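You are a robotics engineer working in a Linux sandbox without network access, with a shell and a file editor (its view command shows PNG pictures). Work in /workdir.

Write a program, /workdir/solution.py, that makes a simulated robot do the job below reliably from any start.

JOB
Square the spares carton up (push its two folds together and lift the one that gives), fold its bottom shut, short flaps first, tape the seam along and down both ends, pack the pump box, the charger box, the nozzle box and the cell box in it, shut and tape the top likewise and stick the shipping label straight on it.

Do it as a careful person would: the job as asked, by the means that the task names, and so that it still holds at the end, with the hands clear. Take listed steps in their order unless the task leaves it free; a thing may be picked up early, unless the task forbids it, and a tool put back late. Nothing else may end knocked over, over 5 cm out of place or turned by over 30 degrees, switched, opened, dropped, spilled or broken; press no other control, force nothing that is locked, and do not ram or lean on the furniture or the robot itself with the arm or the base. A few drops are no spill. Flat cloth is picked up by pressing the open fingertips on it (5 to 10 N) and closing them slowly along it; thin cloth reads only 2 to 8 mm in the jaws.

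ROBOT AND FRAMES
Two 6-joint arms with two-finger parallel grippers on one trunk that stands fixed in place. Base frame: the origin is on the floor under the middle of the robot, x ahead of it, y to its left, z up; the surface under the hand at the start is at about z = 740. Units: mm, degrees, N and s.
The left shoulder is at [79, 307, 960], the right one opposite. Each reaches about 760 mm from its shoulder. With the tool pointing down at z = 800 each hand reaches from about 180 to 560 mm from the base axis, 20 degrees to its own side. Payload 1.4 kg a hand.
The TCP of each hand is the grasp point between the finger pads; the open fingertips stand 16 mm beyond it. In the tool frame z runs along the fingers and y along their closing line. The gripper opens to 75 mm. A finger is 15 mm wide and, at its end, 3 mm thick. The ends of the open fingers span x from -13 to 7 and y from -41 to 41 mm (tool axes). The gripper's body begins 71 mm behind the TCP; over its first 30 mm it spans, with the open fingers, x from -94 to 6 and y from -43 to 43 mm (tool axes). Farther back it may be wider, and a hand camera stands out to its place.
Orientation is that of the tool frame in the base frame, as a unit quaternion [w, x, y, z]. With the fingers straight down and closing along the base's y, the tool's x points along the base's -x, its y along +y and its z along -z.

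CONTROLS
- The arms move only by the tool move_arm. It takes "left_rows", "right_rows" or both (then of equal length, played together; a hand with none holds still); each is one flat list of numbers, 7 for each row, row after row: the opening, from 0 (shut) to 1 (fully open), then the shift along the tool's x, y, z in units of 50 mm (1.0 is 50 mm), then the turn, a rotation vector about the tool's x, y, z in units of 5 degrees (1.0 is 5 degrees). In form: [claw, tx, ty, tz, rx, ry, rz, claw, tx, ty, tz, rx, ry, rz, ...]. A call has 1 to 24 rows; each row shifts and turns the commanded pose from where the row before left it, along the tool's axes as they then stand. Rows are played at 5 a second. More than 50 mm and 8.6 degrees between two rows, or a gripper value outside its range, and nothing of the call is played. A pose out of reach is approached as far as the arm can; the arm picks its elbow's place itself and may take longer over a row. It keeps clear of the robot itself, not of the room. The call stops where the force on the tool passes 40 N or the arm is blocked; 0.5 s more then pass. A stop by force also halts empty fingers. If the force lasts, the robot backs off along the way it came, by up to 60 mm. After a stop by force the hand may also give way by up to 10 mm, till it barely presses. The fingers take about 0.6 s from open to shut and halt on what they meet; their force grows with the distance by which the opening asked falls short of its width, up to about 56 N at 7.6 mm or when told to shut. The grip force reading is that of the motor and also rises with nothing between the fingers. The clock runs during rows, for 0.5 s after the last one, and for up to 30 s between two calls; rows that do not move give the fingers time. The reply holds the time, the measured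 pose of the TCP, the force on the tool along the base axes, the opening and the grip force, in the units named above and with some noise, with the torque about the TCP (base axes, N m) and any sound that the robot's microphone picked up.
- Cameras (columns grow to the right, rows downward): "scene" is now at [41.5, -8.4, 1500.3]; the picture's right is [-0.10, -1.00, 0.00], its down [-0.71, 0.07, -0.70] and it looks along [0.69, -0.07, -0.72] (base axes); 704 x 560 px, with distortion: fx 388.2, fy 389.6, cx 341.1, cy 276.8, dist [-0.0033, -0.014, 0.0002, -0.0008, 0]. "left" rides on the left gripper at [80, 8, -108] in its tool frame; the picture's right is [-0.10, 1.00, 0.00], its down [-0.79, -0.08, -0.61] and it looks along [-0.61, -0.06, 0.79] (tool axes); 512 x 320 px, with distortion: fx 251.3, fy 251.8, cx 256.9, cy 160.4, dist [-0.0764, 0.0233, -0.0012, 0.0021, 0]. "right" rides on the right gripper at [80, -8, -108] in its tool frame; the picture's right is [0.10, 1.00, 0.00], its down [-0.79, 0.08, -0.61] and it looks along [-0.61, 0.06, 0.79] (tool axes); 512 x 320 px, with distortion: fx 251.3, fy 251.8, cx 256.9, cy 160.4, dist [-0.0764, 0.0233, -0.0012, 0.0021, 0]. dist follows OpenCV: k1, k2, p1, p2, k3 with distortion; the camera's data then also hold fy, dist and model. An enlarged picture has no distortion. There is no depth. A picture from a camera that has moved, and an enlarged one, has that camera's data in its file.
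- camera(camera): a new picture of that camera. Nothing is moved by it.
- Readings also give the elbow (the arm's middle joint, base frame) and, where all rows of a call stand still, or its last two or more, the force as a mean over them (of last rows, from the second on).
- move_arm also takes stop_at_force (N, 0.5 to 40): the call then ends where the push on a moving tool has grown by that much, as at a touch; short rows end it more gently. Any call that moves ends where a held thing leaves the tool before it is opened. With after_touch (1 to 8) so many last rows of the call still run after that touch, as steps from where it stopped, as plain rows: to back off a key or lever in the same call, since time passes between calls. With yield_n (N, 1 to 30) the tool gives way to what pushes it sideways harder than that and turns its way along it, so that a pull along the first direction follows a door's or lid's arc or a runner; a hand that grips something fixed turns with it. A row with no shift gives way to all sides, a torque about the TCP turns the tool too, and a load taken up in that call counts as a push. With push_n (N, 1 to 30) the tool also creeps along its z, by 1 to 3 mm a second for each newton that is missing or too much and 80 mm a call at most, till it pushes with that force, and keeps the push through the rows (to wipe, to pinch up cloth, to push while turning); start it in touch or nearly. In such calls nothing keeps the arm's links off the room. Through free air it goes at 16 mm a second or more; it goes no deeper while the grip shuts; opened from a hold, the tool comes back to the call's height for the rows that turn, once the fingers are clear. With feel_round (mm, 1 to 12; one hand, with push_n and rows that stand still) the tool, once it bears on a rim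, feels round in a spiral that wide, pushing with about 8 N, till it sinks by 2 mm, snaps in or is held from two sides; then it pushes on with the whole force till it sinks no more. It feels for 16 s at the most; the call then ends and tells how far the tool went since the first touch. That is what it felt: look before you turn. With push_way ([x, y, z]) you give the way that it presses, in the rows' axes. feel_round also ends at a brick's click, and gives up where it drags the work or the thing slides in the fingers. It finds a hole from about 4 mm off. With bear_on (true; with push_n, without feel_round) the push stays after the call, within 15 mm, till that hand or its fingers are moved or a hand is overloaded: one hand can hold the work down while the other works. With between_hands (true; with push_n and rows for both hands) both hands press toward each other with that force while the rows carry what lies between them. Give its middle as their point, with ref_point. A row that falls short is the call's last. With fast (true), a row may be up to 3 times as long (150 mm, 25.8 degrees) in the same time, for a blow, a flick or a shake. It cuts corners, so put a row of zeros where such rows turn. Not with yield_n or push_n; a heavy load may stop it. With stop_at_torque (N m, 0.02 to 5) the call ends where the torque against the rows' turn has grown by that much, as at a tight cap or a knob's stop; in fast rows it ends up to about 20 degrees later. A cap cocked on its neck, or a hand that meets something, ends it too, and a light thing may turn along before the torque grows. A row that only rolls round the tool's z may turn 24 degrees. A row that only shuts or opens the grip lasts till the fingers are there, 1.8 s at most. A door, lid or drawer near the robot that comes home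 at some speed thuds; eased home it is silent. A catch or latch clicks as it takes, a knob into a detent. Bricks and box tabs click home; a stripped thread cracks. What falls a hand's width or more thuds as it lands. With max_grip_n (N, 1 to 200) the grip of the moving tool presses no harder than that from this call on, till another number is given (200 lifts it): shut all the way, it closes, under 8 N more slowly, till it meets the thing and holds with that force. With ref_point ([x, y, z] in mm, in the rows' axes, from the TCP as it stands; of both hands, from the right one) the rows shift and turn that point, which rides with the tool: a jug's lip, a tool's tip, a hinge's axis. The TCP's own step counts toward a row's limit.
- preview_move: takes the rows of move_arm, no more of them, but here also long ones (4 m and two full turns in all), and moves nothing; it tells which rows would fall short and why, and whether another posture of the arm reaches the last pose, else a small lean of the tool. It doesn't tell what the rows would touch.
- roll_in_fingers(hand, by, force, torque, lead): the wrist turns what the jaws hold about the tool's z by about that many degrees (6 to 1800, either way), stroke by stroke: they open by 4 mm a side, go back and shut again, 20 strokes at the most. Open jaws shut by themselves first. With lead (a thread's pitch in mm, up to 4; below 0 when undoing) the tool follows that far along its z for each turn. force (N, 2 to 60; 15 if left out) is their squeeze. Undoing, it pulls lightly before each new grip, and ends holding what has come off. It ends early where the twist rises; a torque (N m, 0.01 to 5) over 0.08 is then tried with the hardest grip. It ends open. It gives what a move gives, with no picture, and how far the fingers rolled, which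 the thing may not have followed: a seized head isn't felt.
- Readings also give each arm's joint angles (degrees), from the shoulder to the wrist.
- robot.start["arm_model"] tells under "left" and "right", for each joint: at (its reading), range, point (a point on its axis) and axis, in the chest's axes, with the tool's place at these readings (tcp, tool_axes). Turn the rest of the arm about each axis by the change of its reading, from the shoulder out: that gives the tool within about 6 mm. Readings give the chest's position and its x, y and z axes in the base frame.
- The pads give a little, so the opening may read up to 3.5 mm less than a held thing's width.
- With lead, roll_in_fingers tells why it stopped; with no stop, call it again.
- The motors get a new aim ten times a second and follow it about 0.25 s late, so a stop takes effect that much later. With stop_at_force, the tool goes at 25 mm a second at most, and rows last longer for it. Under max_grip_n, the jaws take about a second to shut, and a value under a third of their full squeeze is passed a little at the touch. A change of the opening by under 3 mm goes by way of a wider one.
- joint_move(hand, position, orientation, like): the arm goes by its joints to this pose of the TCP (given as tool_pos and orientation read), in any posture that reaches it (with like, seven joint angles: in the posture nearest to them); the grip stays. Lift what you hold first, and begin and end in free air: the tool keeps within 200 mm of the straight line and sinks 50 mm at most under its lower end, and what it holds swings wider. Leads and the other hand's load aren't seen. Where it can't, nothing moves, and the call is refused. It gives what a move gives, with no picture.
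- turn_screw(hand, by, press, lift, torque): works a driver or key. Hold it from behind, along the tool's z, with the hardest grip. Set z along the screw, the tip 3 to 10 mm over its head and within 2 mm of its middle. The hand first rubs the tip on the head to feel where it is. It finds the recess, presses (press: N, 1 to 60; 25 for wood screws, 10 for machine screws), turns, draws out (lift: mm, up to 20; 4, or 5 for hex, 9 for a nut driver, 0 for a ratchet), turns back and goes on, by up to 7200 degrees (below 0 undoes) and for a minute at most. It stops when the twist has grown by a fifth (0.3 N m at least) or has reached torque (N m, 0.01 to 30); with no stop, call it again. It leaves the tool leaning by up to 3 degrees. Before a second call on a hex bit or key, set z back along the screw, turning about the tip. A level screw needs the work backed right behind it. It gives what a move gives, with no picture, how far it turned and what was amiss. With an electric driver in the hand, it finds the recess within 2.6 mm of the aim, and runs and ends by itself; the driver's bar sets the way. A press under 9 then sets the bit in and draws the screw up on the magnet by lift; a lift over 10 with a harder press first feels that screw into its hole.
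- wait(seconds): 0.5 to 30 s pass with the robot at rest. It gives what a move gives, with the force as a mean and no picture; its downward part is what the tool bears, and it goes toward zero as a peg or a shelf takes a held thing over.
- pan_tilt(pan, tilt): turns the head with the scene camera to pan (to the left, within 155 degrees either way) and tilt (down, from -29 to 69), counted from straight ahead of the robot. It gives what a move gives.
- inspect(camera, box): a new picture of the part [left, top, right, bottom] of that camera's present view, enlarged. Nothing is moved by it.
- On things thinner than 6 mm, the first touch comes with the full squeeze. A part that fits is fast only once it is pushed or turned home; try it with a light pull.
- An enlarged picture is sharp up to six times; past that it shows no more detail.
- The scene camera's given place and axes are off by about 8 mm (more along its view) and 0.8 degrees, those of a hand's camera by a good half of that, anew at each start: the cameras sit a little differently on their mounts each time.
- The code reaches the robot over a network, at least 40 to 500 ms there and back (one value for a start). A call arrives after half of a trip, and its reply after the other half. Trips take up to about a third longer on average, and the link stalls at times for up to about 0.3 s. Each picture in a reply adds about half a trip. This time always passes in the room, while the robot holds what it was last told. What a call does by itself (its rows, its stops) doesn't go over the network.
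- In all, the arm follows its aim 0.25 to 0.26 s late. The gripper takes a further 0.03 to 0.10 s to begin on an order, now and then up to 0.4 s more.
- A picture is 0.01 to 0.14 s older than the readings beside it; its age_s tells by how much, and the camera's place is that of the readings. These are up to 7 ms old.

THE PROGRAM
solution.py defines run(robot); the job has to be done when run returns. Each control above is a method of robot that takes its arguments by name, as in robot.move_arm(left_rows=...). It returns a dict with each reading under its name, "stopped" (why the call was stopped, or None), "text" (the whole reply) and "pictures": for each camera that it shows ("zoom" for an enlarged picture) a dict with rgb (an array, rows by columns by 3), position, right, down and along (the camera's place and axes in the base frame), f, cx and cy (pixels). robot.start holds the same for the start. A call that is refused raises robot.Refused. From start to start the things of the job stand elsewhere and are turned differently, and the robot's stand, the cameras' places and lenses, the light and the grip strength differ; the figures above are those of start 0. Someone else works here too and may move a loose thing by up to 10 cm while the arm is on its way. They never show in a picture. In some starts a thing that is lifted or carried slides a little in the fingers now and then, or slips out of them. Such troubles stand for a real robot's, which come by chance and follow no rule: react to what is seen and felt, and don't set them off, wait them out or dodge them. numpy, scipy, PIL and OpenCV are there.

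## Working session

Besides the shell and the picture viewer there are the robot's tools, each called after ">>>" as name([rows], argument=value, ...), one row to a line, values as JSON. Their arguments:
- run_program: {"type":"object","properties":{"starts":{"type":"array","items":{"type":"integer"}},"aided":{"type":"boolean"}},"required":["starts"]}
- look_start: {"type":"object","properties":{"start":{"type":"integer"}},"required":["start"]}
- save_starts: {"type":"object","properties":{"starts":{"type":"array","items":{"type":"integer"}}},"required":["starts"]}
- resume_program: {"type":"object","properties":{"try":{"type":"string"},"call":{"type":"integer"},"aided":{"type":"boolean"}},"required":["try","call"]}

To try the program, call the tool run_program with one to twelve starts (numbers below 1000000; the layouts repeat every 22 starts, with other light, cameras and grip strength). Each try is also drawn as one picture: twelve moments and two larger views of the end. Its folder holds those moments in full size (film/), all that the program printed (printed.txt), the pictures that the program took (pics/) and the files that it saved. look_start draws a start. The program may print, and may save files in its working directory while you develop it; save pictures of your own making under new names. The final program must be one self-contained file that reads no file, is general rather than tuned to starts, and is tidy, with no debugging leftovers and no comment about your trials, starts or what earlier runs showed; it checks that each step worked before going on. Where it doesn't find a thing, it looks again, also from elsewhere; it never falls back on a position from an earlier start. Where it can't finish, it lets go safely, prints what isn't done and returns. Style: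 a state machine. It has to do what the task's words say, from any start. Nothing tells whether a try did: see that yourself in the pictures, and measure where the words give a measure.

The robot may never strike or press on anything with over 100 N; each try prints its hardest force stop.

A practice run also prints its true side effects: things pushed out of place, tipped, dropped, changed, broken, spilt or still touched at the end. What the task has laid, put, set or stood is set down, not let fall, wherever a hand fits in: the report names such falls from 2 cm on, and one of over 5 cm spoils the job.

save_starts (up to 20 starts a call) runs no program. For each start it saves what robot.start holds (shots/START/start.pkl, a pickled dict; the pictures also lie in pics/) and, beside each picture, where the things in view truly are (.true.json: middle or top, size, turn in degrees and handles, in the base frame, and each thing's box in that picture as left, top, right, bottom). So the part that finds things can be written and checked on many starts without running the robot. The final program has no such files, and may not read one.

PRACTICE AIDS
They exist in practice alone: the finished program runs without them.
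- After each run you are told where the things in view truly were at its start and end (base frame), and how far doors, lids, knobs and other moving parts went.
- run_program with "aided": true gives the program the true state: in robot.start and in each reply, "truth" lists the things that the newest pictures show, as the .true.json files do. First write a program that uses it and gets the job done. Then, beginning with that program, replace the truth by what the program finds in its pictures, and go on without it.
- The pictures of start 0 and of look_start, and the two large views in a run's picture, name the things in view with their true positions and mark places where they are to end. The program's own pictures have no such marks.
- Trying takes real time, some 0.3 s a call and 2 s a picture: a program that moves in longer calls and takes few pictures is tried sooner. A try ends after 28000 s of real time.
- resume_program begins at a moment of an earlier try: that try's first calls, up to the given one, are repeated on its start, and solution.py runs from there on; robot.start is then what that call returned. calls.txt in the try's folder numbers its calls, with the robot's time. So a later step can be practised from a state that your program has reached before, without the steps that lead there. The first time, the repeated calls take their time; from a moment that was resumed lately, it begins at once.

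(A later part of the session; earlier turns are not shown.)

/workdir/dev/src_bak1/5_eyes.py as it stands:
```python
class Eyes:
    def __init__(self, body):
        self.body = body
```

```bash
cd /workdir; cat src/1_geom.py src/2_arm.py
```

```text
"""Squares the spares carton up, shuts and tapes its bottom, packs it, shuts and tapes its top, labels it.

The job is a state machine (class Job). Each state looks with the head camera, plans the hands' poses
against a model of the room, acts, and looks again to see whether the step worked.
Units: mm, degrees, N; base frame unless said otherwise.
"""
import itertools
import math
from collections import Counter, namedtuple

import cv2
import numpy as np
from scipy.optimize import least_squares, minimize
from scipy.sparse.csgraph import dijkstra
from scipy.spatial.distance import cdist
from scipy.spatial.transform import Rotation

# ---------------------------------------------------------------------------------------------- geometry

EYE = np.eye(3)
AHEAD, LEFT, UP = EYE
TABLE_Z = 740.0

Block = namedtuple("Block", "centre axes half")


class Trouble(Exception):
    """A step did not go as it should."""


def vec(*parts):
    return np.array(parts, float)


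def unit(v):
    v = np.asarray(v, float)
    return v / np.linalg.norm(v, axis=-1, keepdims=True)


def cos_sin(degrees):
    return np.cos(np.radians(degrees)), np.sin(np.radians(degrees))


def wrap(degrees, period=360):
    return (degrees + period / 2) % period - period / 2


def heading(v):
    return math.degrees(math.atan2(v[1], v[0]))


def turn(axis, degrees):
    """Rotation about an axis; an array of angles gives an array of rotations."""
    x, y, z = unit(axis)
    cross = np.array([[0, -z, y], [z, 0, -x], [-y, x, 0]])
    c, s = cos_sin(np.asarray(degrees, float)[..., None, None])
    return EYE + s * cross + (1 - c) * (cross @ cross)


def yawed(degrees):
    return turn(UP, degrees)


def rotation_vector(axes):
    return np.degrees(Rotation.from_matrix(axes).as_rotvec())


def rotation_of(vector):
    return Rotation.from_rotvec(np.radians(vector)).as_matrix()


def tool_axes(pointing, closing):
    """Tool frame whose fingers lie along pointing and close as nearly as may be along closing."""
    z = unit(pointing)
    y = unit(closing - z * (closing @ z))
    return np.column_stack([np.cross(y, z), y, z])


def string_of_balls(start, end, count, radius):
    """Balls (x, y, z, radius) along a line; start and end may be arrays of points."""
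    share = np.linspace(0, 1, count)[:, None]
    centres = np.asarray(start, float)[..., None, :] * (1 - share) + np.asarray(end, float)[..., None, :] * share
    return np.concatenate([centres, np.full(centres.shape[:-1] + (1,), float(radius))], -1)


def placed(balls, origin, axes):
    """Balls given in a frame, moved to where that frame (or each of an array of frames) stands."""
    centres = balls[:, :3] @ np.swapaxes(axes, -1, -2) + origin[..., None, :]
    return np.concatenate([centres, np.broadcast_to(balls[:, 3:], centres.shape[:-1] + (1,))], -1)


def gaps_to_blocks(balls, blocks):
    """Each ball's distance from the nearest block, below zero inside one."""
    nearest = np.full(balls.shape[:-1], 1e3, np.float32)
    points = balls[..., :3].astype(np.float32).reshape(-1, 3).T
    for block in blocks:
        axes = block.axes.T.astype(np.float32)
        out = np.abs(axes @ points - (axes @ block.centre)[:, None].astype(np.float32))
        out -= block.half[:, None].astype(np.float32)
        gap = np.sqrt((np.maximum(out, 0) ** 2).sum(0)) + np.minimum(out.max(0), 0)
        np.minimum(nearest, gap.reshape(nearest.shape), out=nearest)
    return nearest - balls[..., 3]


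def thinned(balls):
    """Fewer balls that fill about the same room."""
    balls = balls.reshape(-1, 4)
    balls = balls[np.argsort(-balls[:, 3])]
    return balls[np.unique((balls[:, :3] // 24).astype(int), axis=0, return_index=True)[1]] + vec(0, 0, 0, 4)


def gaps_to_balls(balls, others):
    """Each ball's distance from the nearest of the other balls."""
    points = balls[..., :3].reshape(-1, 3)
    gaps = [(cdist(points[k:k + 2000], others[:, :3]) - others[:, 3]).min(1) for k in range(0, len(points), 2000)]
    return np.concatenate(gaps).reshape(balls.shape[:-1]) - balls[..., 3]


# ---------------------------------------------------------------------------------------------- the arms

JOINT_LOW = vec(-148, -88, 26, -88, 2, -118)
JOINT_HIGH = vec(173, 118, 175, 88, 178, 118)
JOINT_STIFFNESS = vec(80, 80, 80, 10, 10, 10)  # N m per radian
JOINT_TRAVEL = vec(1.0, 0.9, 0.7, 0.5, 0.4, 0.25)  # how much a degree of each joint counts in a route
ARM_DOUBT = vec(5, 5, 4, 0.5, 0.5, 0.8, 0.8, 0.8, 1.8, 1.8, 1.5)  # the usual size of Arm.correct's errors
UPPER_ARM, FOREARM, WRIST, HAND = vec(0, 0, 264), vec(245, 0, 60), vec(74, 0, 0), vec(166.3, 0, -44)
LEVEL = np.array([[0, 0, 1], [0, 1, 0], [-1, 0, 0.0]])  # tool axes with the fingers pointing ahead
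FINGERTIP = vec(0, 0, 13.5)
TIP_HALF = vec(6, 3, 0)  # half the size of the shut fingertips
FULL_OPENING = 75.0
FINGER_EDGES = unit([(0, 0.3, -1), (0, -0.3, -1), (-0.97, 0.3, -1), (-0.97, -0.3, -1)])  # from the tip; they are slippery
TRUNK = [Block(vec(-100, 0, 600), EYE, vec(260, 440, 293)), Block(vec(-35, 0, 1200), EYE, vec(30, 35, 310)),
         Block(vec(10, 0, 1490), EYE, vec(55, 70, 50))]

Load = namedtuple("Load", "balls weight middle")  # what a hand holds, in the tool frame
NO_LOAD = Load(np.zeros((0, 4)), 0.0, np.zeros(3))

# One moment of a contact: the fingertip (or the finger named by finger, -1 or 1 along the tool's y) lies
# on point and pushes with force; into is the direction into the surface.
# how tells whether any part of the finger will do, only its tip, or only its tip so square on that it grips.
ANYHOW, BY_TIP, GRIPPING = range(3)
Touch = namedtuple("Touch", "point into force blocks opening finger how", defaults=(0.0, 0, BY_TIP))
Plan = namedtuple("Plan", "free pressing axes cost")  # joint angles without and with the push


def hand_balls(side, opening):
    """The gripper in the tool frame, without the last 14 mm of its fingers."""
    parts = [string_of_balls((-44, 0, -110), (-44, 0, -166), 2, 35),
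             string_of_balls((15, 0, -118), (55, 8 * side, -118), 3, 8), [[82, 8 * side, -116, 18]]]
    for x in (-4, -44, -84):
        parts += [string_of_balls((x, -38, z), (x, 38, z), 2, 10) for z in (-68, -91)]
    outline = np.vstack([np.linspace((6, 2), (6, -58), 7), np.linspace((-19, 2), (-90, -58), 9),
                         np.linspace((-12, -12), (-40, -54), 4)])
    x, z = outline.T
    for y in (-1, 1):
        parts.append(np.column_stack([x, y * (opening / 2 + 3 + (16 - z) * 0.31), z, 0 * z]))
        if opening > 10:
            parts.append(np.column_stack([x, y * opening / 2 + 0 * z, z, 0 * z])[:16:2])
    return np.vstack(parts)


class Arm:
    """One arm: its geometry, what it was last told and what it holds."""

    def __init__(self, name):
        self.name = name
        self.side = 1 if name == "left" else -1
        self.correct(np.zeros(len(ARM_DOUBT)))
        self.told = self.read = None
        self.opening = FULL_OPENING
        self.width = FULL_OPENING
        self.load = NO_LOAD

    def correct(self, errors):
        """Takes over how the arm differs from its drawing: its base's shift and tilt, its joints' zeros."""
        self.base = vec(60, 300 * self.side, 960) + errors[:3]
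        self.tilt = rotation_of(vec(*errors[3:5], 0))
        self.offsets = errors[5:]

    def chain(self, q):
        """The tool's place and axes, the joints' places and the joints' axes."""
        q = q + self.offsets
        way = -self.side
        axes = self.tilt @ yawed(way * q[..., 0])
        hinge = axes[..., 1]
        shoulder = self.base + axes @ vec(20, 0, 0)
        axes = axes @ turn(LEFT, q[..., 1])
        elbow = shoulder + axes @ UPPER_ARM
        axes = axes @ turn(LEFT, q[..., 2] - 90)
        wrist = elbow + axes @ FOREARM
        axes = axes @ turn(LEFT, q[..., 3])
        knuckle, swing = wrist + axes @ WRIST, -way * axes[..., 2]
        axes = axes @ yawed(-way * (q[..., 4] - 90)) @ turn(AHEAD, way * q[..., 5])
        points = [self.base + 0 * elbow, shoulder, elbow, wrist, knuckle, knuckle]
        lines = [way * UP + 0 * elbow, hinge, hinge, hinge, swing, way * axes[..., 0]]
        return knuckle + axes @ HAND, axes @ LEVEL, np.stack(points, -2), np.stack(lines, -2)

    def pose(self, q=None):
        return self.chain(self.read if q is None else q)[:2]

    def tip(self):
        place, axes = self.pose()
        return place + axes @ FINGERTIP

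    def joints(self, place, axes):
        """Joint angles for poses; for a pose out of reach the elbow comes out straight, past its limit."""
        way = -self.side
        knuckle = (place - axes @ (LEVEL.T @ HAND) - self.base) @ self.tilt
        swing = np.degrees(np.arctan2(knuckle[..., 1], knuckle[..., 0]))
        rest = yawed(-swing) @ self.tilt.T @ axes @ LEVEL.T
        bend = np.degrees(np.arcsin(np.clip(rest[..., 1, 0], -1, 1)))
        pitch = np.degrees(np.arctan2(-rest[..., 2, 0], rest[..., 0, 0]))
        roll = np.degrees(np.arctan2(-rest[..., 1, 2], rest[..., 1, 1]))
        c, s = cos_sin(pitch)
        out = np.hypot(knuckle[..., 0], knuckle[..., 1]) - 20 - WRIST[0] * c
        high = knuckle[..., 2] + WRIST[0] * s
        span, upper, fore = np.hypot(out, high), UPPER_ARM[2], np.linalg.norm(FOREARM)

        def corner(a, b, opposite):
            return np.degrees(np.arccos(np.clip((a * a + b * b - opposite * opposite) / (2 * a * b), -1, 1)))

        lift = np.degrees(np.arctan2(out, high)) - corner(upper, span, fore)
        elbow = 180 - corner(upper, fore, span) + math.degrees(math.atan2(FOREARM[2], FOREARM[0]))
        q = np.stack([way * swing, lift, elbow, wrap(pitch - lift - elbow + 90), 90 - way * bend, way * roll], -1)
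        return q - self.offsets

    @staticmethod
    def play_left(q):
        """Degrees to the nearest joint limit."""
        return np.minimum(q - JOINT_LOW, JOINT_HIGH - q).min(-1)

    def give(self, q, point, force):
        """How far the soft joints give way when the hand exerts force at point."""
        _, _, points, lines = self.chain(q)
        torque = (np.cross(np.asarray(point)[..., None, :] - points, force) * lines).sum(-1) / 1000
        return np.degrees(torque / JOINT_STIFFNESS)

    def bearing(self, q):
        """What has to be told for the arm to stand at q with its load."""
        place, axes = self.pose(q)
        return q + self.give(q, place + axes @ self.load.middle, UP * self.load.weight)

    def push(self, point):
        """The force exerted at point, reckoned from how far the joints have given way."""
        weight = 1 / vec(0.4, 0.4, 0.4, 0.06, 0.06, 0.06) * np.radians(JOINT_STIFFNESS)
        each = np.column_stack([self.give(self.read, point, force) * weight for force in EYE])
        return np.linalg.lstsq(each, (self.told - self.bearing(self.read)) * weight, rcond=None)[0]

    def balls(self, q=None, opening=None):
        """The arm and its load as balls, and for each the share of the usual clearance that it needs."""
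        place, axes, points, _ = self.chain(self.read if q is None else q)
        hand = hand_balls(self.side, self.width if opening is None else opening)
        balls = np.concatenate([placed(np.vstack([hand, self.load.balls]), place, axes),
                                string_of_balls(points[..., 4, :], points[..., 3, :], 2, 36),
                                string_of_balls(points[..., 3, :], points[..., 2, :], 6, 42)], -2)
        need = np.ones(balls.shape[-2])
        need[:len(hand)] = np.minimum(1, 0.1 + (16 - hand[:, 2]) / 100)
        return balls, need

    def clearance(self, q, blocks, others=None, opening=None):
        """Distance from the blocks and, less a wider berth, from the other arm's balls."""
        balls, need = self.balls(q, opening)
        gap = (gaps_to_blocks(balls, list(blocks) + TRUNK) / need).min(-1)
        if others is not None:
            gap = np.minimum(gap, (gaps_to_balls(balls, others) / need).min(-1) - 15)
        return gap

    def berth(self, q, blocks, others):
        """Like clearance, but the plain distance of any part, the fingertips too."""
        tips = string_of_balls(FINGERTIP - LEFT * self.width / 2, FINGERTIP + LEFT * self.width / 2, 2, 5)
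        balls = np.concatenate([self.balls(q)[0], placed(tips, *self.pose(q))], -2)
        return np.minimum(gaps_to_blocks(balls, list(blocks) + TRUNK), gaps_to_balls(balls, others) - 15).min(-1)

    def any_axes(self, near):
        """A spread of the tool orientations that this arm can take near a point."""
        bend, pitch, roll = np.array(list(itertools.product(range(-77, 78, 11), range(-10, 111, 10),
                                                            range(-110, 111, 20)))).T
        return yawed(heading(near - self.base)) @ turn(LEFT, pitch) @ yawed(bend) @ turn(AHEAD, roll) @ LEVEL

    def cost(self, free, pressing, blocks, others=None, opening=None, wanted=True):
        """How tight each of some postures is: well under 1 is roomy, 5 is touching or at a joint's limit."""
        play = np.minimum(self.play_left(free), self.play_left(pressing))
        cost = np.full(play.shape, 1e6)
        able = (play > 0) & wanted
        if able.any():
            gap = self.clearance(free[able], blocks, others, opening)
            twist = np.linalg.norm((pressing - free)[able], axis=-1)
            cost[able] = (np.exp(np.minimum((11 - gap) / 7, 12)) + np.exp((5 - play[able]) / 4)
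                          + 0.3 * (twist / 25) ** 2)
        return cost

    def touching(self, touch, axes):
        """Joint angles, without and with the push, for a touch made with the tool turned to axes."""
        tip = touch.point - touch.into * (np.abs(touch.into @ axes) @ TIP_HALF)[..., None]
        free = self.joints(tip - axes @ (FINGERTIP + vec(0, touch.finger * touch.opening / 2, 0)), axes)
        return free, free + self.give(free, tip, touch.force)

    def plan(self, touches, choices=None, others=None, swivel=24):
        """The roomiest run of tool orientations for a run of touches.

        choices holds the orientations allowed (one array, or one for each touch, matched by index), others
        the other arm's balls at each touch; the choice changes by swivel degrees a touch at the most.
        """
        if choices is None:
            choices = self.any_axes(touches[len(touches) // 2].point)
        if np.ndim(choices) == 3:
            choices = [choices] * len(touches)
        flat = choices[0].reshape(-1, 9)
        total, came_from, postures = None, [], []
        for k, touch in enumerate(touches):
            postures.append(self.touching(touch, choices[k]))
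            cost = np.zeros(len(choices[k]))
            if touch.how != ANYHOW:
                rake = np.degrees(np.arcsin((-touch.into @ choices[k] @ FINGER_EDGES.T).min(-1)))
                cost += np.exp((10 - rake) / 6)
            if touch.how == GRIPPING:
                slant = np.degrees(np.arccos(choices[k][..., 2] @ touch.into * 0.9999))
                cost += np.exp(np.minimum(slant - 33, 50) / 5)
            cost += self.cost(*postures[-1], touch.blocks, None if others is None else others[k], touch.opening,
                              cost < 8)
            if total is not None:
                best = np.argsort(total)[:300]
                apart = np.degrees(np.arccos(np.clip((flat @ flat[best].T - 1) / 2, -1, 1)))
                ways = total[best] + np.where(apart <= swivel + 0.5, 0.15 * (apart / 20) ** 2, 1e6)
                came_from.append(best[ways.argmin(1)])
                cost = cost + ways.min(1)
            total = cost
        picks = [int(total.argmin())]
        for back in reversed(came_from):
            picks.insert(0, back[picks[0]])
        return Plan(*(np.array([postures[k][part][i] for k, i in enumerate(picks)]) for part in (0, 1)),
                    np.array([choices[k][i] for k, i in enumerate(picks)]), float(total.min()) / len(touches))

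    def line(self, start, end):
        """Joint angles that take the tool along a straight line."""
        (a, first), (b, last) = self.pose(start), self.pose(end)
        swing = rotation_vector(last @ first.T)
        count = 1 + int(max(np.linalg.norm(b - a) / 25, np.linalg.norm(swing) / 8))
        share = np.arange(1, count + 1)[:, None] / count
        return self.joints(a + (b - a) * share, rotation_of(swing * share) @ first)

    def shifted(self, q, shift):
        place, axes = self.pose(q)
        return self.joints(place + shift, axes)

    def route(self, goal, blocks, others):
        """Joint angles that lead from where the arm is to goal, clear of everything; None if there are none."""
        ends = np.array([np.clip(self.read, JOINT_LOW, JOINT_HIGH), goal])
        end_places, end_gaps = self.pose(ends)[0], self.berth(ends, blocks, others)

        def clear(q):
            near = cdist(self.pose(q)[0], end_places) * 0.15 + end_gaps - 1.5
            return self.berth(q, blocks, others) >= np.minimum(22, near.min(1))

        def leg_clear(a, b):
            return clear(np.linspace(a, b, 2 + int(np.abs((b - a) * JOINT_TRAVEL).max() / 1.5))).all()

        if leg_clear(*ends):
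            return ends[1:]
        chance = np.random.default_rng(0)
        for spread in (22, 45):
            between = ends[0] + (ends[1] - ends[0]) * chance.uniform(-0.1, 1.1, (500, 1)).clip(0, 1)
            between = between + chance.normal(0, spread, (500, 6)) * chance.uniform(0.3, 1, (500, 1))
            between = between[self.play_left(between) > 3]
            nodes = np.vstack([ends, between[clear(between)][:160]])
            lengths = cdist(nodes * JOINT_TRAVEL, nodes * JOINT_TRAVEL) + 6
            known = set()
            for _ in range(400):
                before = dijkstra(lengths, indices=0, return_predecessors=True)[1]
                if before[1] < 0:
                    break
                way = [1]
                while way[0]:
                    way.insert(0, before[way[0]])
                for a, b in zip(way, way[1:]):
                    if (a, b) not in known and not leg_clear(nodes[a], nodes[b]):
                        lengths[a, b] = lengths[b, a] = 0
                        break
                    known.add((a, b))
                else:
                    return nodes[way[1:]]
        return None
```

```bash
cd /workdir; cat src/3_things.py src/4_body.py
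```

```text
# ---------------------------------------------------------------------------------------------- the things

HALF_LENGTH, HALF_WIDTH, HALF_HEIGHT = 121.75, 86.75, 50.75  # the carton, to the middle of its card
CARD = 3.5
FLAP = 86.0
SHORT_HINGE = 47.0
SIDES = {"left": (0, 1), "right": (0, -1), "far": (1, 0), "near": (-1, 0)}  # outward, across and along
SHORT_FLAPS, LONG_FLAPS = ("left", "right"), ("far", "near")


def sheet(start, end, reach):
    """The four corners of a sheet that reaches out from the edge start-end."""
    return np.array([start, end, end + reach, start + reach])


def sheet_block(corners):
    first, second = corners[1] - corners[0], corners[3] - corners[0]
    axes = np.column_stack([unit(first), unit(second), unit(np.cross(first, second))])
    return Block(corners.mean(0), axes, vec(np.linalg.norm(first), np.linalg.norm(second), CARD) / 2)


class Tube:
    """The carton as it lies on one long wall, from flat (angle 0) to square (angle 90); its far end may be shut."""

    def __init__(self, x, y, yaw, angle, shut=False):
        self.foot = vec(x, y, TABLE_Z + CARD / 2)  # the middle of the wall that lies on the table
        self.yaw, self.angle, self.shut = yaw, angle, shut
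        self.ahead, self.along = yawed(yaw)[:, 0], yawed(yaw)[:, 1]

    def bent(self, angle):
        return Tube(*self.foot[:2], self.yaw, angle)

    def slope(self):
        c, s = cos_sin(self.angle)
        return UP * s - self.along * c

    def on_wall(self, side, up):
        """A point on the outside of the left (1) or right (-1) wall, and the direction into that wall."""
        into = side * np.cross(self.ahead, self.slope())
        return self.foot + self.along * side * HALF_LENGTH + self.slope() * up - into * CARD / 2, into

    def sheets(self):
        low = [self.foot + self.along * side * HALF_LENGTH for side in (1, -1)]
        high = [corner + self.slope() * 2 * HALF_WIDTH + UP * max(0, CARD - self.angle / 4) for corner in low]
        walls = ((low[0], low[1], HALF_HEIGHT), (high[0], high[1], HALF_HEIGHT),
                 (low[0], high[0], SHORT_HINGE), (low[1], high[1], SHORT_HINGE))
        return [sheet(a - self.ahead * (hinge + FLAP), b - self.ahead * (hinge + FLAP),
                      self.ahead * (2 * hinge + FLAP * (2 - self.shut))) for a, b, hinge in walls]

    def blocks(self):
        return [sheet_block(corners) for corners in self.sheets()]

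    def middle(self):
        return self.foot + self.slope() * HALF_WIDTH


class Carton:
    """The squared carton standing on its lower flaps (stilts) or on its shut bottom.

    flaps holds how far each upper flap is folded inward; yaw 0 puts the seam along the base's y, and skew
    is how far the end walls are out of square.
    """

    def __init__(self, x, y, yaw, stilts, flaps=None, skew=0.0):
        self.yaw, self.stilts, self.skew = yaw, stilts, skew
        self.centre = vec(x, y, TABLE_Z + HALF_HEIGHT + (FLAP if stilts else CARD / 2))
        self.axes = yawed(yaw)
        self.across, self.along = yawed(yaw + skew)[:, 0], self.axes[:, 1]
        self.flaps = dict.fromkeys(SIDES, 0.0) | (flaps or {})
        self.top = self.centre + UP * (HALF_HEIGHT + CARD / 2)

    def folded(self, **flaps):
        return Carton(*self.centre[:2], self.yaw, self.stilts, self.flaps | flaps, self.skew)

    def moved(self, x, y, yaw):
        return Carton(x, y, yaw, self.stilts, self.flaps, self.skew)

    def hinge(self, side):
        """The middle of a flap's hinge, the outward direction there, and half the hinge."""
        across, along = SIDES[side]
        middle = self.centre + self.across * across * HALF_WIDTH + self.along * along * HALF_LENGTH
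        if side in SHORT_FLAPS:
            out = vec(-self.across[1], self.across[0], 0) * along
            return middle + UP * SHORT_HINGE, out, self.across * (HALF_WIDTH - CARD)
        return middle + UP * HALF_HEIGHT, self.axes[:, 0] * across, self.along * (HALF_LENGTH - CARD / 2)

    def on_flap(self, side, up, aside=0.0):
        """A point on the outside of a flap, and the direction into the flap."""
        middle, out, half = self.hinge(side)
        c, s = cos_sin(self.flaps[side])
        into = -out * c - UP * s
        return middle + (UP * c - out * s) * up + unit(half) * aside - into * CARD / 2, into

    def flap_sheet(self, side):
        middle, out, half = self.hinge(side)
        c, s = cos_sin(self.flaps[side])
        return sheet(middle - half, middle + half, (UP * c - out * s) * FLAP)

    def wall_sheet(self, side):
        middle = self.hinge(side)[0]
        half = self.across * HALF_WIDTH if side in SHORT_FLAPS else self.along * HALF_LENGTH
        return sheet(middle - half, middle + half, UP * (TABLE_Z - middle[2]))

    def sheets(self):
        return [self.flap_sheet(side) for side in SIDES] + [self.wall_sheet(side) for side in SIDES]

    def blocks(self):
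        return [sheet_block(corners) for corners in self.sheets()]


ROLLER, ROLL = vec(141, -50, 0), vec(31, 8, 0)  # in the gun's own frame
ROLLER_RADIUS = 12.5
GUN_BALLS = np.vstack([string_of_balls(ROLLER - UP * 14, ROLLER + UP * 14, 3, 13), [[112, -32, 0, 22]],
                       [[*(ROLL + yawed(a) @ AHEAD * 27), 29] for a in range(0, 360, 45)],
                       string_of_balls((-15, -17, 0), (-140, -17, 0), 6, 16)])


class Gun:
    """The tape gun as it lies on the table; its own x runs from the handle to the roller."""

    def __init__(self, x, y, yaw):
        self.centre, self.yaw, self.axes = vec(x, y, TABLE_Z + 29), yaw, yawed(yaw)

    def blocks(self):
        parts = ((ROLL, (54, 54, 29)), ((120, -38, 0), (34, 25, 29)), ((-78, -17, 0), (76, 13, 17)))
        return [Block(self.centre + self.axes @ middle, self.axes, vec(*half)) for middle, half in parts]


class Grip:
    """Where the tool sits on a thing, in the thing's own frame; the thing's x leans the fingers, its y is pinched."""

    def __init__(self, place, lean, side, width, load):
        c, s = cos_sin(lean)
        self.place, self.axes, self.width = place, tool_axes(AHEAD * s - UP * c, LEFT * side), width
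        self.load = Load(placed(load.balls, -place @ self.axes, self.axes.T), load.weight,
                         (load.middle - place) @ self.axes)

    def tool_pose(self, centre, axes):
        return centre + axes @ self.place, axes @ self.axes

    def thing_pose(self, place, axes):
        axes = axes @ self.axes.T
        return place - axes @ self.place, axes


GUN_LOAD = Load(GUN_BALLS, 4.8, vec(25, 0, -3))
TAPING_GRIP = Grip(vec(-55, -17, -6), 15, -1, 22, GUN_LOAD)  # with the hand's camera toward the roll
CARRYING_GRIPS = [Grip(vec(-70, -17, -6), lean, 1, 22, GUN_LOAD) for lean in (10, 22, 34)]


def taping_axes(along, tilt):
    """The gun's axes as it rolls along a direction, roller down, its handle tilted forward by tilt."""
    c, s = cos_sin(tilt)
    x, y = -UP * c - along * s, UP * s - along * c
    return np.column_stack([x, y, np.cross(x, y)])


BOX_SIZES = {"pump": vec(105, 36, 34), "charger": vec(85, 46, 34), "nozzle": vec(70, 44, 28), "cell": vec(60, 36, 22)}
LABEL_SIZE = vec(114, 76)
LABEL_Z = 815.0


def box_block(name, x, y, yaw, floor=TABLE_Z):
    return Block(vec(x, y, floor + BOX_SIZES[name][2] / 2), yawed(yaw), BOX_SIZES[name] / 2)


def box_grip(name, lean, side, depth):
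    """A grip across a box's middle, with the fingertips depth below its top."""
    length, width, height = BOX_SIZES[name]
    reach = vec(length - height, 0, 0) / 2
    balls = np.vstack([string_of_balls(LEFT * y - reach, LEFT * y + reach, 4, height / 2)
                       for y in ((width - height) / 2, (height - width) / 2)])
    c, s = cos_sin(lean)
    place = UP * (height / 2 - depth) - (AHEAD * s - UP * c) * FINGERTIP[2]
    return Grip(place, lean, side, width, Load(balls, length * width * height * 1e-5, np.zeros(3)))


def box_corners(block):
    return block.centre + np.array(list(itertools.product((-1, 1), repeat=3))) * block.half @ block.axes.T


def leaflet_blocks(x, y, yaw):
    """The leaflet's easel, from the middle of its foot."""
    leaning = yawed(yaw) @ turn(LEFT, 20)
    return [Block(vec(x, y, TABLE_Z) + leaning @ vec(40, 0, 141), leaning, vec(40, 210, 141))]


def feeder_block(label):
    return Block(label.centre + label.axes @ vec(26, 0, -38), label.axes, vec(59, 60, 37))


def label_block(x, y, yaw, height=LABEL_Z):
    return Block(vec(x, y, height), yawed(yaw), vec(*LABEL_SIZE / 2, 0))


def gun_red_parts(centre, axes):
    """The corners of the roll's hub and of the handle."""
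    hub = ROLL + CIRCLE * 35.7 + UP * 27
    handle = np.vstack([vec(x, -17, 0) + CIRCLE[:, (2, 0, 1)] * (0, 13.4, 18.8) for x in (-154, -30)])
    return [centre + part @ axes.T for part in (hub, handle)]


# ---------------------------------------------------------------------------------------------- moving

class Slipped(Trouble):
    """What a hand held has left it."""


class Body:
    """Sends joint paths to the robot and keeps its readings."""

    def __init__(self, robot):
        self.robot = robot
        self.left, self.right = self.arms = Arm("left"), Arm("right")
        self.sounds = ""
        self.take(robot.start)
        for arm in self.arms:
            arm.told = arm.read

    def other(self, arm):
        return self.right if arm is self.left else self.left

    def take(self, reply):
        for arm in self.arms:
            if arm.name + "_joint angles" in reply:
                arm.read = np.delete(np.array(reply[arm.name + "_joint angles"], float), 2)
                arm.width = reply[arm.name + "_grip_width"]
        self.sounds += str(reply.get("heard") or "")
        return reply

    def wait(self, seconds):
        self.take(self.robot.wait(seconds=seconds))

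    def reset(self, arm):
        """Tells the arm to stand where it is, so that the commanded pose is known again."""
        q = np.clip(arm.read, JOINT_LOW + 1, JOINT_HIGH - 1)
        place, axes = Arm(arm.name).pose(q)
        x, y, z, w = Rotation.from_matrix(axes).as_quat().tolist()
        try:
            self.take(self.robot.joint_move(hand=arm.name, position=place.tolist(), orientation=[w, x, y, z],
                                            like=np.insert(q, 2, 0).tolist()))
        except self.robot.Refused:
            return
        arm.told = q

    @staticmethod
    def rows(arm, joints, opening):
        """move_arm's rows that take the arm's commanded pose through these joint angles."""
        places, axes = Arm(arm.name).pose(np.vstack([arm.told, joints]))
        shifts = np.einsum("ni,nij->nj", np.diff(places, axis=0), axes[:-1]) / 50
        swings = rotation_vector(np.swapaxes(axes[:-1], 1, 2) @ axes[1:]) / 5
        return np.column_stack([np.full(len(shifts), opening / FULL_OPENING), shifts, swings])

    @staticmethod
    def spread(starts, paths, pace):
        """Cuts paths of equally many legs into rows of about pace mm."""
        rows = {arm: [] for arm in paths}
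        for k in range(len(next(iter(paths.values())))):
            legs = {arm: (path[k - 1] if k else starts[arm], path[k]) for arm, path in paths.items()}
            count = 1
            for arm, (a, b) in legs.items():
                places, axes = arm.pose(np.linspace(a, b, 9))
                shift = np.linalg.norm(np.diff(places, axis=0), axis=1).max()
                swing = np.linalg.norm(rotation_vector(np.swapaxes(axes[:-1], 1, 2) @ axes[1:]), axis=1).max()
                count = max(count, math.ceil(8 * max(shift / pace, swing / min(8.0, pace / 3))))
            for arm, (a, b) in legs.items():
                rows[arm].extend(np.linspace(a, b, count + 1)[1:])
        return {arm: np.array(joints) for arm, joints in rows.items()}

    def move(self, paths, pace=15.0, settle=2, jolts=1, **options):
        """Plays joint paths, one for each arm named, together; then stands still for settle rows.

        It goes on after as many stops by force as jolts says.
        """
        paths = {arm: np.clip(np.reshape(path, (-1, 6)), JOINT_LOW + 0.3, JOINT_HIGH - 0.3)
                 for arm, path in paths.items()}
        left_over = self.spread({arm: arm.told for arm in paths}, paths, pace)
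        left_over = {arm: np.vstack([joints] + [joints[-1]] * settle) for arm, joints in left_over.items()}
        while len(next(iter(left_over.values()))):
            rows = {arm.name + "_rows": self.rows(arm, joints[:24], arm.opening).ravel().tolist()
                    for arm, joints in left_over.items()}
            reply = self.take(self.robot.move_arm(**rows, **options))
            for arm, joints in left_over.items():
                arm.told = arm.read if reply["stopped"] else joints[:24][-1]
            if reply["stopped"]:
                jolts -= "left the tool" not in reply["stopped"]
                if jolts < 0:
                    raise Trouble(reply["stopped"])
                if "left the tool" in reply["stopped"] and any(
                        arm.load is not NO_LOAD and f"({arm.name}" in reply["stopped"] for arm in paths):
                    raise Slipped(reply["stopped"])
                row = int(reply["stopped"].split("row")[1].split()[0].strip(":,"))
                rest = {arm: joints[min(row, len(joints) - 1):] for arm, joints in left_over.items()}
                left_over = self.spread({arm: arm.told for arm in paths}, rest, pace + 1)
            elif "out of reach" in reply["text"]:
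                for arm in paths:
                    self.reset(arm)
                raise Trouble("a pose was out of reach")
            else:
                left_over = {arm: joints[24:] for arm, joints in left_over.items()}

    def grip(self, arm, opening, force=200):
        """Opens or shuts one hand where it stands."""
        arm.opening = opening
        self.move({arm: arm.told}, settle=6 if force < 200 else 4, max_grip_n=force)

    def trim(self, arm, q, rounds=2):
        """Goes to q in free air and takes out the sag of the joints; tells how far off it had to aim."""
        self.move({arm: arm.bearing(q)})
        for _ in range(rounds):
            miss = arm.pose(q)[0] - arm.pose()[0]
            if np.linalg.norm(miss) < 1.5:
                break
            self.move({arm: arm.shifted(arm.told, miss.clip(-12, 12))})
        return arm.pose(arm.told)[0] - arm.pose(arm.bearing(q))[0]
```

```bash
cd /workdir; cat src/5_eyes.py
```

```text
# ---------------------------------------------------------------------------------------------- seeing

HEAD = (-12.0, 50.0)  # pan and tilt
CAMERA_DOUBT = vec(5, 5, 8, 0.6, 0.6, 0.6)  # how far its place and its axes may be off
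WOOD = vec(0.15, -0.32)  # colours are the logarithms of red and of blue over green
COLOURS = {"pump": (-0.5, 0.47), "charger": (0.4, -1.15), "nozzle": (-0.7, -0.5), "cell": (0.25, 0.65),
           "gun": (0.95, -0.2), "tape": (0.42, -0.95)}
CIRCLE = yawed(np.arange(0, 360, 15)) @ AHEAD
WHOLE_TABLE = np.array(list(itertools.product((170, 900), (-800, 400), (TABLE_Z, TABLE_Z + 80))))
FINGER_CONE = np.array([(x, side * y, z) for z, y, xs in ((12.2, 2.8, (-5.7, 5)), (-18, 7.7, (-34, 5.5)))
                        for x in xs for side in (1, -1)])


class Unseen(Trouble):
    """A thing was looked for and not found."""


def soft(value, middle, width):
    """From -1 well under middle to 1 well over it."""
    return np.clip((value - middle) / width, -1, 1)


def mounted(camera, mount):
    """A camera's place and axes, shifted and turned in its own frame."""
    return camera[0] + camera[1] @ mount[:3], camera[1] @ rotation_of(mount[3:])


def climb(score, start, steps, rounds=2):
    """The numbers near start that score best, and their score."""
    best, steps = np.array(start, float), np.array(steps, float)
    for _ in range(rounds):
        simplex = np.vstack([0 * steps, np.eye(len(steps))]) - 1 / (len(steps) + 1)
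        found = minimize(lambda x: -score(*(best + x * steps)), simplex[0], method="Nelder-Mead",
                         options={"initial_simplex": simplex, "xatol": 0.03, "fatol": np.inf, "maxfev": 300})
        best, steps = best + found.x * steps, -steps / 2
    return best, -found.fun


def best_of(score, starts, steps, keep=3):
    """Climbs from the few most promising of many starts."""
    starts = sorted(starts, key=lambda start: -score(*start))[:keep]
    return max((climb(score, start, steps) for start in starts), key=lambda found: found[1])


class View:
    """An enlarged picture of the head camera, as maps that are 1 for a kind of surface and -1 for others."""

    def __init__(self, picture, mount, tone):
        self.given = np.array(picture["position"]), np.array([picture[way] for way in ("right", "down", "along")]).T
        self.place, self.axes = mounted(self.given, mount)
        self.focal, self.centre = picture["f"], vec(picture["cx"], picture["cy"])
        red, green, blue = np.log(cv2.GaussianBlur(picture["rgb"].astype(np.float32), (0, 0), 1.2) + 2).transpose(2, 0, 1)
        self.tone = tone or self.table_tone(red - green, blue - green, green)
        self.red, self.blue, self.light = red - green - self.tone[0], blue - green - self.tone[1], green - self.tone[2]
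        self.warmth = self.red + 0.45 * self.blue  # card is warmer than the table, in light and in shade
        self.clear = np.ones(green.shape, np.float32)  # 0 where an arm may be in the way

    @staticmethod
    def table_tone(red, blue, light):
        """The picture's cast and brightness, from the table, which is the cooler of its two browns."""
        brown = (red > 0.02) & (red < 0.35) & (blue > -0.5) & (blue < -0.2)
        warmth = (red + 0.45 * blue)[brown]
        wood = np.abs(warmth - np.percentile(warmth, 35)) < 0.025
        red, blue, light = (float(np.median(part[brown][wood])) for part in (red, blue, light))
        return red - float(WOOD[0]), blue - float(WOOD[1]), light

    def pixels(self, points, mount=None):
        place, axes = (self.place, self.axes) if mount is None else mounted(self.given, mount)
        local = (points - place) @ axes
        return local[..., :2] / local[..., 2:] * self.focal + self.centre

    def on_plane(self, pixels, height):
        rays = np.insert((pixels - self.centre) / self.focal, 2, 1, -1) @ self.axes.T
        return self.place + rays * (height - self.place[2]) / rays[..., 2:]

    def scale(self, points):
        """Pixels to the mm."""
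        return self.focal / ((points - self.place) @ self.axes[:, 2])

    def hide(self, balls):
        balls = balls[self.scale(balls[:, :3]) > 0]
        for pixel, radius in zip(self.pixels(balls[:, :3]), self.scale(balls[:, :3]) * (balls[:, 3] * 1.2 + 14)):
            cv2.circle(self.clear, np.clip(pixel, -9999, 9999).astype(int).tolist(), int(min(radius, 2000)), 0, -1)

    def coloured(self, name):
        colour = vec(*COLOURS[name])
        x, y = (colour / (colour @ colour)).tolist()
        share = self.red * x + self.blue * y
        return np.minimum(soft(share, 0.62, 0.12), soft(0.33 * share, np.abs(self.red * y - self.blue * x), 0.08))

    def brown(self):
        return np.minimum(soft(-self.blue, 0.18, 0.05), soft(self.red, 0.04, 0.05))

    def grey(self):
        return soft(0.2, np.hypot(self.red, self.blue), 0.07)

    def white(self):
        return np.minimum(self.grey(), soft(self.light, -0.25, 0.2))

    def dark(self):
        return np.minimum(soft(0.25, np.hypot(self.red, self.blue), 0.07), soft(-self.light, 0.3, 0.2))

    def card(self):
        """Card or tape; the gun's roll, the boxes and black shade count neither way."""
        card = np.minimum(self.brown(), soft(self.warmth, 0.035, 0.02))
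        return card * (np.hypot(self.red, self.blue) < 0.6) * (self.light > -2.2)

    def filled(self, weights):
        """A map with the gaps that print leaves in it filled in."""
        size = int(6 * self.scale(self.on_plane(vec(*self.light.shape[::-1]) / 2, TABLE_Z))) | 1
        return cv2.morphologyEx(weights, cv2.MORPH_CLOSE, np.ones((size, size)))

    def bare(self):
        return np.minimum(np.minimum(self.brown(), soft(0.035, self.warmth, 0.02)), soft(self.blue, -0.5, 0.05))

    def outline(self, solids):
        """The pixels that some convex solids, each given by its corners, cover."""
        mask = np.zeros(self.light.shape, np.uint8)
        for corners in solids:
            hull = cv2.convexHull((self.pixels(corners).clip(-9999, 9999) * 16).astype(np.int32))
            cv2.fillConvexPoly(mask, hull, 1, shift=4)
        return mask

    def cover(self, weights, solids):
        mask = self.outline(solids)
        return cv2.mean(weights, mask)[0] * cv2.countNonZero(mask)

    def share(self, weights, solids):
        """The mean of a map over what is seen of some solids."""
        return self.cover(weights * self.clear, solids) / max(self.cover(self.clear, solids), 30)

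    def blobs(self, weights, height, count=4):
        """Where the largest patches of a map lie, if they are at that height over the table's room."""
        mask = cv2.morphologyEx((weights > 0).astype(np.uint8), cv2.MORPH_OPEN, np.ones((3, 3)))
        _, _, stats, middles = cv2.connectedComponentsWithStats(mask)
        places = self.on_plane(middles[1 + np.argsort(-stats[1:, 4])], height)[:, :2]
        return places[((places > WHOLE_TABLE[0, :2]) & (places < WHOLE_TABLE[-1, :2])).all(1)][:count]

    def edge_score(self, blur):
        """A function that tells how well the visible edges of some sheets lie on edges of the picture.

        An edge is a step in warmth or light, or the line of fluting where card is cut.
        """
        fluting = np.abs(self.light - cv2.GaussianBlur(self.light, (0, 0), 3)) * (self.light > -1.8)
        maps = np.dstack([np.clip(self.warmth, -0.02, 0.09) / 0.04, self.light / 0.2, self.clear, fluting / 0.04])
        maps = cv2.GaussianBlur(maps, (0, 0), blur)
        along = np.linspace(0.06, 0.94, 12)[:, None]

        def score(sheets):
            sheets = np.array(sheets)
            points = (sheets[:, :, None] * (1 - along) + np.roll(sheets, -1, 1)[:, :, None] * along).reshape(-1, 12, 3)
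            first, second = sheets[:, 1] - sheets[:, 0], sheets[:, 3] - sheets[:, 0]
            normals = np.cross(first, second)
            into_sheet = np.linalg.inv(np.stack([first, second, normals], -1))
            start = np.einsum("sij,snj->sni", into_sheet, points.reshape(1, -1, 3) - sheets[:, :1])
            ray = np.einsum("sij,nj->sni", into_sheet, unit(self.place - points.reshape(-1, 3)))
            far = -start[..., 2:] / ray[..., 2:]
            inside = np.abs(start[..., :2] + ray[..., :2] * far - 0.5).max(-1) < 0.495
            seen = ~(inside & (far[..., 0] > 5)).any(0).reshape(-1, 12)
            pixels = self.pixels(points)
            run = pixels[:, -1] - pixels[:, 0]
            aside = (unit(run + 1e-6)[:, ::-1] * (1, -1) * blur * 1.5)[:, None]
            one, on, other = (cv2.remap(maps, (pixels + way * aside).astype(np.float32), None, cv2.INTER_LINEAR)
                              for way in (1, 0, -1))
            step = np.sqrt(((one - other)[..., :2] ** 2).sum(-1) + on[..., 3] ** 2)
            worth = (step / (step + 1) - 0.3) * seen * (on[..., 2] > 0.98)
            facing = np.abs((unit(normals) * unit(self.place - sheets.mean(1))).sum(1))
            return worth.mean(1) @ (np.linalg.norm(run, axis=1) * np.repeat(np.minimum(1, facing / 0.15), 4))
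        return score

    # ---- finding things; each gives what it found and how sure it is, from -1 to 1

    def find_fingertip(self, place, axes):
        """The pixel of the shut fingers' tip."""
        tip, size = place + axes @ FINGERTIP, int(20 * self.scale(place))
        u, v = self.pixels(tip).astype(int)
        cone = self.outline([place + FINGER_CONE @ axes.T])[v - size:v + size + 1, u - size:u + size + 1]
        disc = cv2.circle(np.zeros(cone.shape, np.float32), (size, size), size, 1, -1)
        pattern = np.where(cone, disc / (disc * cone).sum(), -disc / (disc * (1 - cone)).sum()) / 2
        finger = np.minimum(self.grey(), soft(-self.light, 0.2, 0.15))
        _, sure, _, corner = cv2.minMaxLoc(cv2.matchTemplate(finger, pattern, cv2.TM_CCORR))
        return self.pixels(tip) + corner - vec(u, v) + size, sure

    def find_box(self, name, floor=TABLE_Z):
        """A box is its own colour and whatever else near that is not brown: its white stripe and its print."""
        colour = (self.coloured(name) * self.clear > 0).astype(np.uint8)
        others = np.max([self.coloured(other) for other in COLOURS if other not in (name, "tape")], 0)
        weights = np.minimum(soft(np.hypot(self.red - 0.19, 0.8 * (self.blue + 0.35)), 0.17, 0.05), -others)
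        weights = (np.minimum(self.filled(weights), 0.7) + np.float32(0.3) * colour) * self.clear

        def score(x, y, yaw):
            return self.cover(weights, [box_corners(box_block(name, x, y, yaw, floor))])

        starts = [(*(place + yawed(yaw)[:2, 1] * aside), yaw) for place in self.blobs(colour, floor + 25)
                  for yaw in range(0, 180, 20) for aside in (-10, 0, 10)]
        if not starts:
            return None, -1
        box = box_block(name, *best_of(score, starts, (8, 8, 12))[0], floor)
        return box, min(self.share(weights, [box_corners(box)]), 3 * self.share(colour, [box_corners(box)]))

    def find_gun(self):
        red = self.coloured("gun") * self.clear

        def score(*pose):
            gun = Gun(*pose)
            return self.cover(red, gun_red_parts(gun.centre, gun.axes))

        starts = [(*(place - yawed(yaw)[:2] @ ROLL), yaw) for place in self.blobs(red, TABLE_Z + 58)
                  for yaw in range(0, 360, 8)]
        if not starts:
            return None, -1
        gun = Gun(*best_of(score, starts, (8, 8, 5))[0])
        return gun, self.share(red, gun_red_parts(gun.centre, gun.axes))

    def find_label(self):
        """The label as it lies on its dark feeder."""
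        paper, dark = self.filled(self.white()) * self.clear, self.dark() * self.clear
        on_label = paper - dark

        def score(*pose):
            label = label_block(*pose)
            return self.cover(on_label, [box_corners(label)]) + self.cover(dark, [box_corners(feeder_block(label))]) / 2

        starts = [(x + ahead, y + aside, yaw) for x, y in self.blobs(dark, LABEL_Z - 20, 6)
                  for ahead in (-45, -15) for aside in (-20, 0, 20) for yaw in range(-40, 41, 20)]
        if not starts:
            return None, -1
        label = label_block(*best_of(score, starts, (10, 10, 10))[0])
        return label, self.share(paper, [box_corners(label)])

    def find_leaflet(self):
        """The middle of the leaflet's foot, where white paper meets the table, and its yaw."""
        paper, brown = self.filled(self.white()) * self.clear, self.brown() * self.clear

        def strip(x, y, yaw, reach):
            foot, half = vec(x, y, TABLE_Z), yawed(yaw) @ LEFT * 210
            return [sheet(foot - half, foot + half, yawed(yaw) @ reach)]

        def score(*pose):
            return self.cover(paper, strip(*pose, vec(14, 0, 38))) + self.cover(brown, strip(*pose, -AHEAD * 20))

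        pose, _ = best_of(score, itertools.product(range(450, 850, 15), range(-450, 0, 50), (0,)), (10, 25, 3))
        return tuple(pose), self.share(paper, strip(*pose, vec(14, 0, 38)))

    def find_sheets(self, build, starts, steps, scans=()):
        """Fits a thing of card, which build makes from some numbers, first by its outline and then by its edges.

        scans lists (index, values): those numbers are tried through their whole range as well.
        """
        card = self.card() * self.clear
        scale = self.scale(build(*starts[0]).sheets()[0][0])
        coarse, fine = self.edge_score(3.5 * scale), self.edge_score(1.6 * scale)

        def score(edges, *numbers):
            sheets = build(*numbers).sheets()
            return self.cover(card, sheets) / (scale * 14) + (edges(sheets) if edges else 0)

        def scanned(edges, numbers):
            for index, values in scans:
                tries = [np.concatenate([numbers[:index], [value], numbers[index + 1:]]) for value in values]
                numbers = max(tries, key=lambda numbers: score(edges, *numbers))
            return numbers

        rest = starts[0][3:]
        pose = best_of(lambda *pose: score(None, *pose, *rest), [start[:3] for start in starts], (15, 15, 6), 1)[0]
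        numbers = scanned(coarse, np.concatenate([pose, rest]))
        numbers = climb(lambda *numbers: score(coarse, *numbers), numbers, steps, 1)[0]
        numbers = climb(lambda *numbers: score(fine, *numbers), scanned(fine, numbers), np.array(steps) / 2)[0]
        thing = build(*numbers)
        return thing, self.share(card, thing.sheets())

    def find_tube(self, guess, wide):
        guess = guess or Tube(*WHOLE_TABLE.mean(0)[:2], 0, 0)
        return self.find_sheets(lambda x, y, yaw, angle: Tube(x, y, yaw, max(angle, 0), guess.shut),
                                [(*pose, guess.angle) for pose in poses_near(*guess.foot[:2], guess.yaw, wide)],
                                (6, 6, 2, 5), [(3, range(0, 130, 4))])

    def find_carton(self, guess, wide, loose):
        """The flaps named in loose are measured, from any angle once folded; the others are taken as guessed."""
        def build(x, y, yaw, skew, *flaps):
            return Carton(x, y, yaw, guess.stilts, guess.flaps | dict(zip(loose, flaps)), np.clip(skew, -12, 12))

        rest = guess.skew, *(guess.flaps[side] for side in loose)
        return self.find_sheets(build, [(*pose, *rest) for pose in poses_near(*guess.centre[:2], guess.yaw, wide)],
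                                (5, 5, 2, 2) + (6,) * len(loose),
                                [(k, range(-9, 100, 3)) for k, side in enumerate(loose, 4) if guess.flaps[side] > 25])

    def find_stuck_label(self, carton):
        paper = self.filled(self.white()) * self.clear * self.outline([carton.top + CIRCLE * 160])
        paper = np.where(self.outline(carton.sheets()), paper, np.minimum(paper, 0))

        def score(*pose):
            return self.cover(paper, [box_corners(label_block(*pose, carton.top[2]))])

        starts = [(*place, carton.yaw + yaw) for place in self.blobs(paper, carton.top[2]) for yaw in range(0, 180, 15)]
        if not starts:
            return None, -1
        label = label_block(*best_of(score, starts, (8, 8, 6))[0], carton.top[2])
        return label, self.share(paper, [box_corners(label)])


def poses_near(x, y, yaw, wide):
    steps = range(-240, 241, 60) if wide else (-40, 0, 40)
    return [(x + dx, y + dy, yaw + turned) for dx in steps for dy in steps for turned in (-20, 0, 20)]


def solids_of(thing):
    if isinstance(thing, Block):
        return [box_corners(thing)]
    return [box_corners(block) for block in thing.blocks()]


class Eyes:
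    """The head camera: aims enlarged pictures, finds things in them, and calibrates itself and the arms."""

    def __init__(self, body):
        self.body = body
        self.mount = np.zeros(6)  # how far the camera is shifted and turned from where it is said to be
        self.tone = self.head = self.wide = None
        self.sightings = []

    def turn_head(self, head):
        if head != self.head:
            self.head = head
            self.body.take(self.body.robot.pan_tilt(pan=head[0], tilt=head[1]))
            self.body.wait(0.5)
            self.wide = View(self.body.robot.camera(camera="scene")["pictures"]["scene"], self.mount, (0, 0, 0))

    def view(self, points, margin=50.0, head=HEAD):
        """A new picture that shows some points with a margin round them."""
        self.turn_head(head)
        pixels, whole = self.wide.pixels(points, self.mount), vec(*self.wide.light.shape[::-1])
        size = np.ptp(pixels, axis=0) + 2 * margin * self.wide.scale(points).max()
        size = whole * np.clip((size / whole).max(), 1 / 6, 1)
        corner = np.clip((pixels.min(0) + pixels.max(0) - size) / 2, 0, whole - size)
        reply = self.body.robot.inspect(camera="scene", box=np.append(corner, corner + size).astype(int).tolist())
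        view = View(reply["pictures"]["zoom"], self.mount, self.tone)
        self.tone = view.tone
        for arm in self.body.arms:
            view.hide(arm.balls()[0])
        return view

    def find(self, what, guess, finder, least):
        """Looks closely where a thing should be; failing that over the whole table, also with the head turned.

        finder takes a view, a guess and whether to search widely; least is how sure it has to be.
        """
        heads = [HEAD, (HEAD[0] + 25, HEAD[1] + 8), (HEAD[0] - 25, HEAD[1] + 8)]
        for head in ([None] if guess else []) + heads:
            thing = finder(self.view(WHOLE_TABLE, 0, head), guess, True)[0] if head else guess
            for _ in range(2):
                if thing is None:
                    break
                points = np.vstack(solids_of(thing))
                view = self.view(points, head=head or HEAD)
                thing, sure = finder(view, thing, False)
                if sure > least and np.linalg.norm(np.vstack(solids_of(thing)).mean(0) - points.mean(0)) < 40:
                    return thing
        raise Unseen(f"the {what} is not to be seen")

    def missing(self, things):
        """The names of those things in whose place bare table has come to light."""
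        shapes = {name: gun_red_parts(thing.centre, thing.axes) if isinstance(thing, Gun) else
                  thing.sheets()[4:] if isinstance(thing, Carton) else solids_of(thing) for name, thing in things.items()}
        view = self.view(np.vstack(sum(shapes.values(), [])), 20)
        bare = cv2.erode((view.bare() > 0.3) * view.clear, np.ones((5, 5)))
        return [name for name, solids in shapes.items()
                if view.cover(bare, solids) > min(0.2 * view.outline(solids).sum(), 2500 * view.scale(solids[0][0]) ** 2)]

    def tube(self, guess):
        return self.find("carton", guess, View.find_tube, 0.72)

    def carton(self, guess, loose=()):
        return self.find("carton", guess, lambda view, near, wide: view.find_carton(near, wide, loose), 0.7)

    def gun(self, guess):
        return self.find("tape gun", guess, lambda view, *_: view.find_gun(), 0.6)

    def label(self, guess):
        return self.find("label", guess, lambda view, *_: view.find_label(), 0.8)

    def stuck_label(self, carton):
        return self.find("label", carton, lambda view, *_: view.find_stuck_label(carton), 0.7)

    def box(self, name, guess, but=()):
        """A box on the table; but lists things that are not to be mistaken for it."""
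        def finder(view, *_):
            view.clear *= 1 - view.outline([solid for thing in but for solid in solids_of(thing)])
            return view.find_box(name)

        return self.find(f"{name} box", guess, finder, 0.5)

    def packed_box(self, name, guess, carton):
        """A box in the open carton, as far as the near side lets it be seen; None if there is none."""
        view = self.view(box_corners(guess), 70)
        near = [carton.flap_sheet("near"), carton.wall_sheet("near")]
        view.clear *= view.outline([np.vstack(carton.sheets())]) * (1 - cv2.dilate(view.outline(near), np.ones((15, 15))))
        box, sure = view.find_box(name, guess.centre[2] - guess.half[2])
        return box if sure > 0.4 else None

    def table(self):
        """The leaflet's foot, and the corners of the part of the table that is in view."""
        for _ in range(3):
            view = self.view(WHOLE_TABLE, 0)
            leaflet, sure = view.find_leaflet()
            if sure > 0.35:
                brown = cv2.morphologyEx((view.brown() > 0).astype(np.uint8), cv2.MORPH_OPEN, np.ones((9, 9)))
                x, y, _ = view.on_plane(np.argwhere(brown)[:, ::-1], TABLE_Z).T
                near = (x < leaflet[0]) & (np.abs(y - leaflet[1]) < 520)
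                return leaflet, np.percentile([x[near], y[near]], (0.5, 99.5), axis=1)
        raise Unseen("the leaflet is not to be seen")

    def sight(self, arm, on_table=False):
        """Notes where the camera sees an arm's shut fingertips."""
        self.body.wait(0.5)
        view = self.view(arm.tip()[None], 60)
        pixel, sure = view.find_fingertip(*arm.pose())
        if sure > 0.8:
            self.sightings.append((arm, arm.read, view.given, (pixel - view.centre) / view.focal, on_table))
        return sure > 0.8

    def calibrate(self):
        """Fits the camera's mount, the arms' bases and their joints' zeros to the sightings; tells how many agree."""
        spread = np.concatenate([CAMERA_DOUBT, ARM_DOUBT, ARM_DOUBT])

        def adopt(numbers):
            self.mount = numbers[:6]
            for arm, errors in zip(self.body.arms, numbers[6:].reshape(2, -1)):
                arm.correct(errors)

        def misfit(shares):
            adopt(shares * spread)
            misses = []
            for arm, q, given, ray, on_table in self.sightings:
                place, axes = arm.pose(q)
                tip, (camera, camera_axes) = place + axes @ FINGERTIP, mounted(given, self.mount)
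                local = (tip - camera) @ camera_axes
                misses += [*(local[:2] - ray * local[2]), on_table * (tip[2] - np.abs(axes[2]) @ TIP_HALF - TABLE_Z)]
            return np.concatenate([misses, 1.3 * shares])

        while True:
            fit = least_squares(misfit, np.zeros(len(spread)), loss="soft_l1", f_scale=2.0)
            misses = np.linalg.norm(misfit(fit.x)[:-len(spread)].reshape(-1, 3), axis=1)
            if misses.max() < 5:
                return len(misses)
            del self.sightings[misses.argmax()]
```

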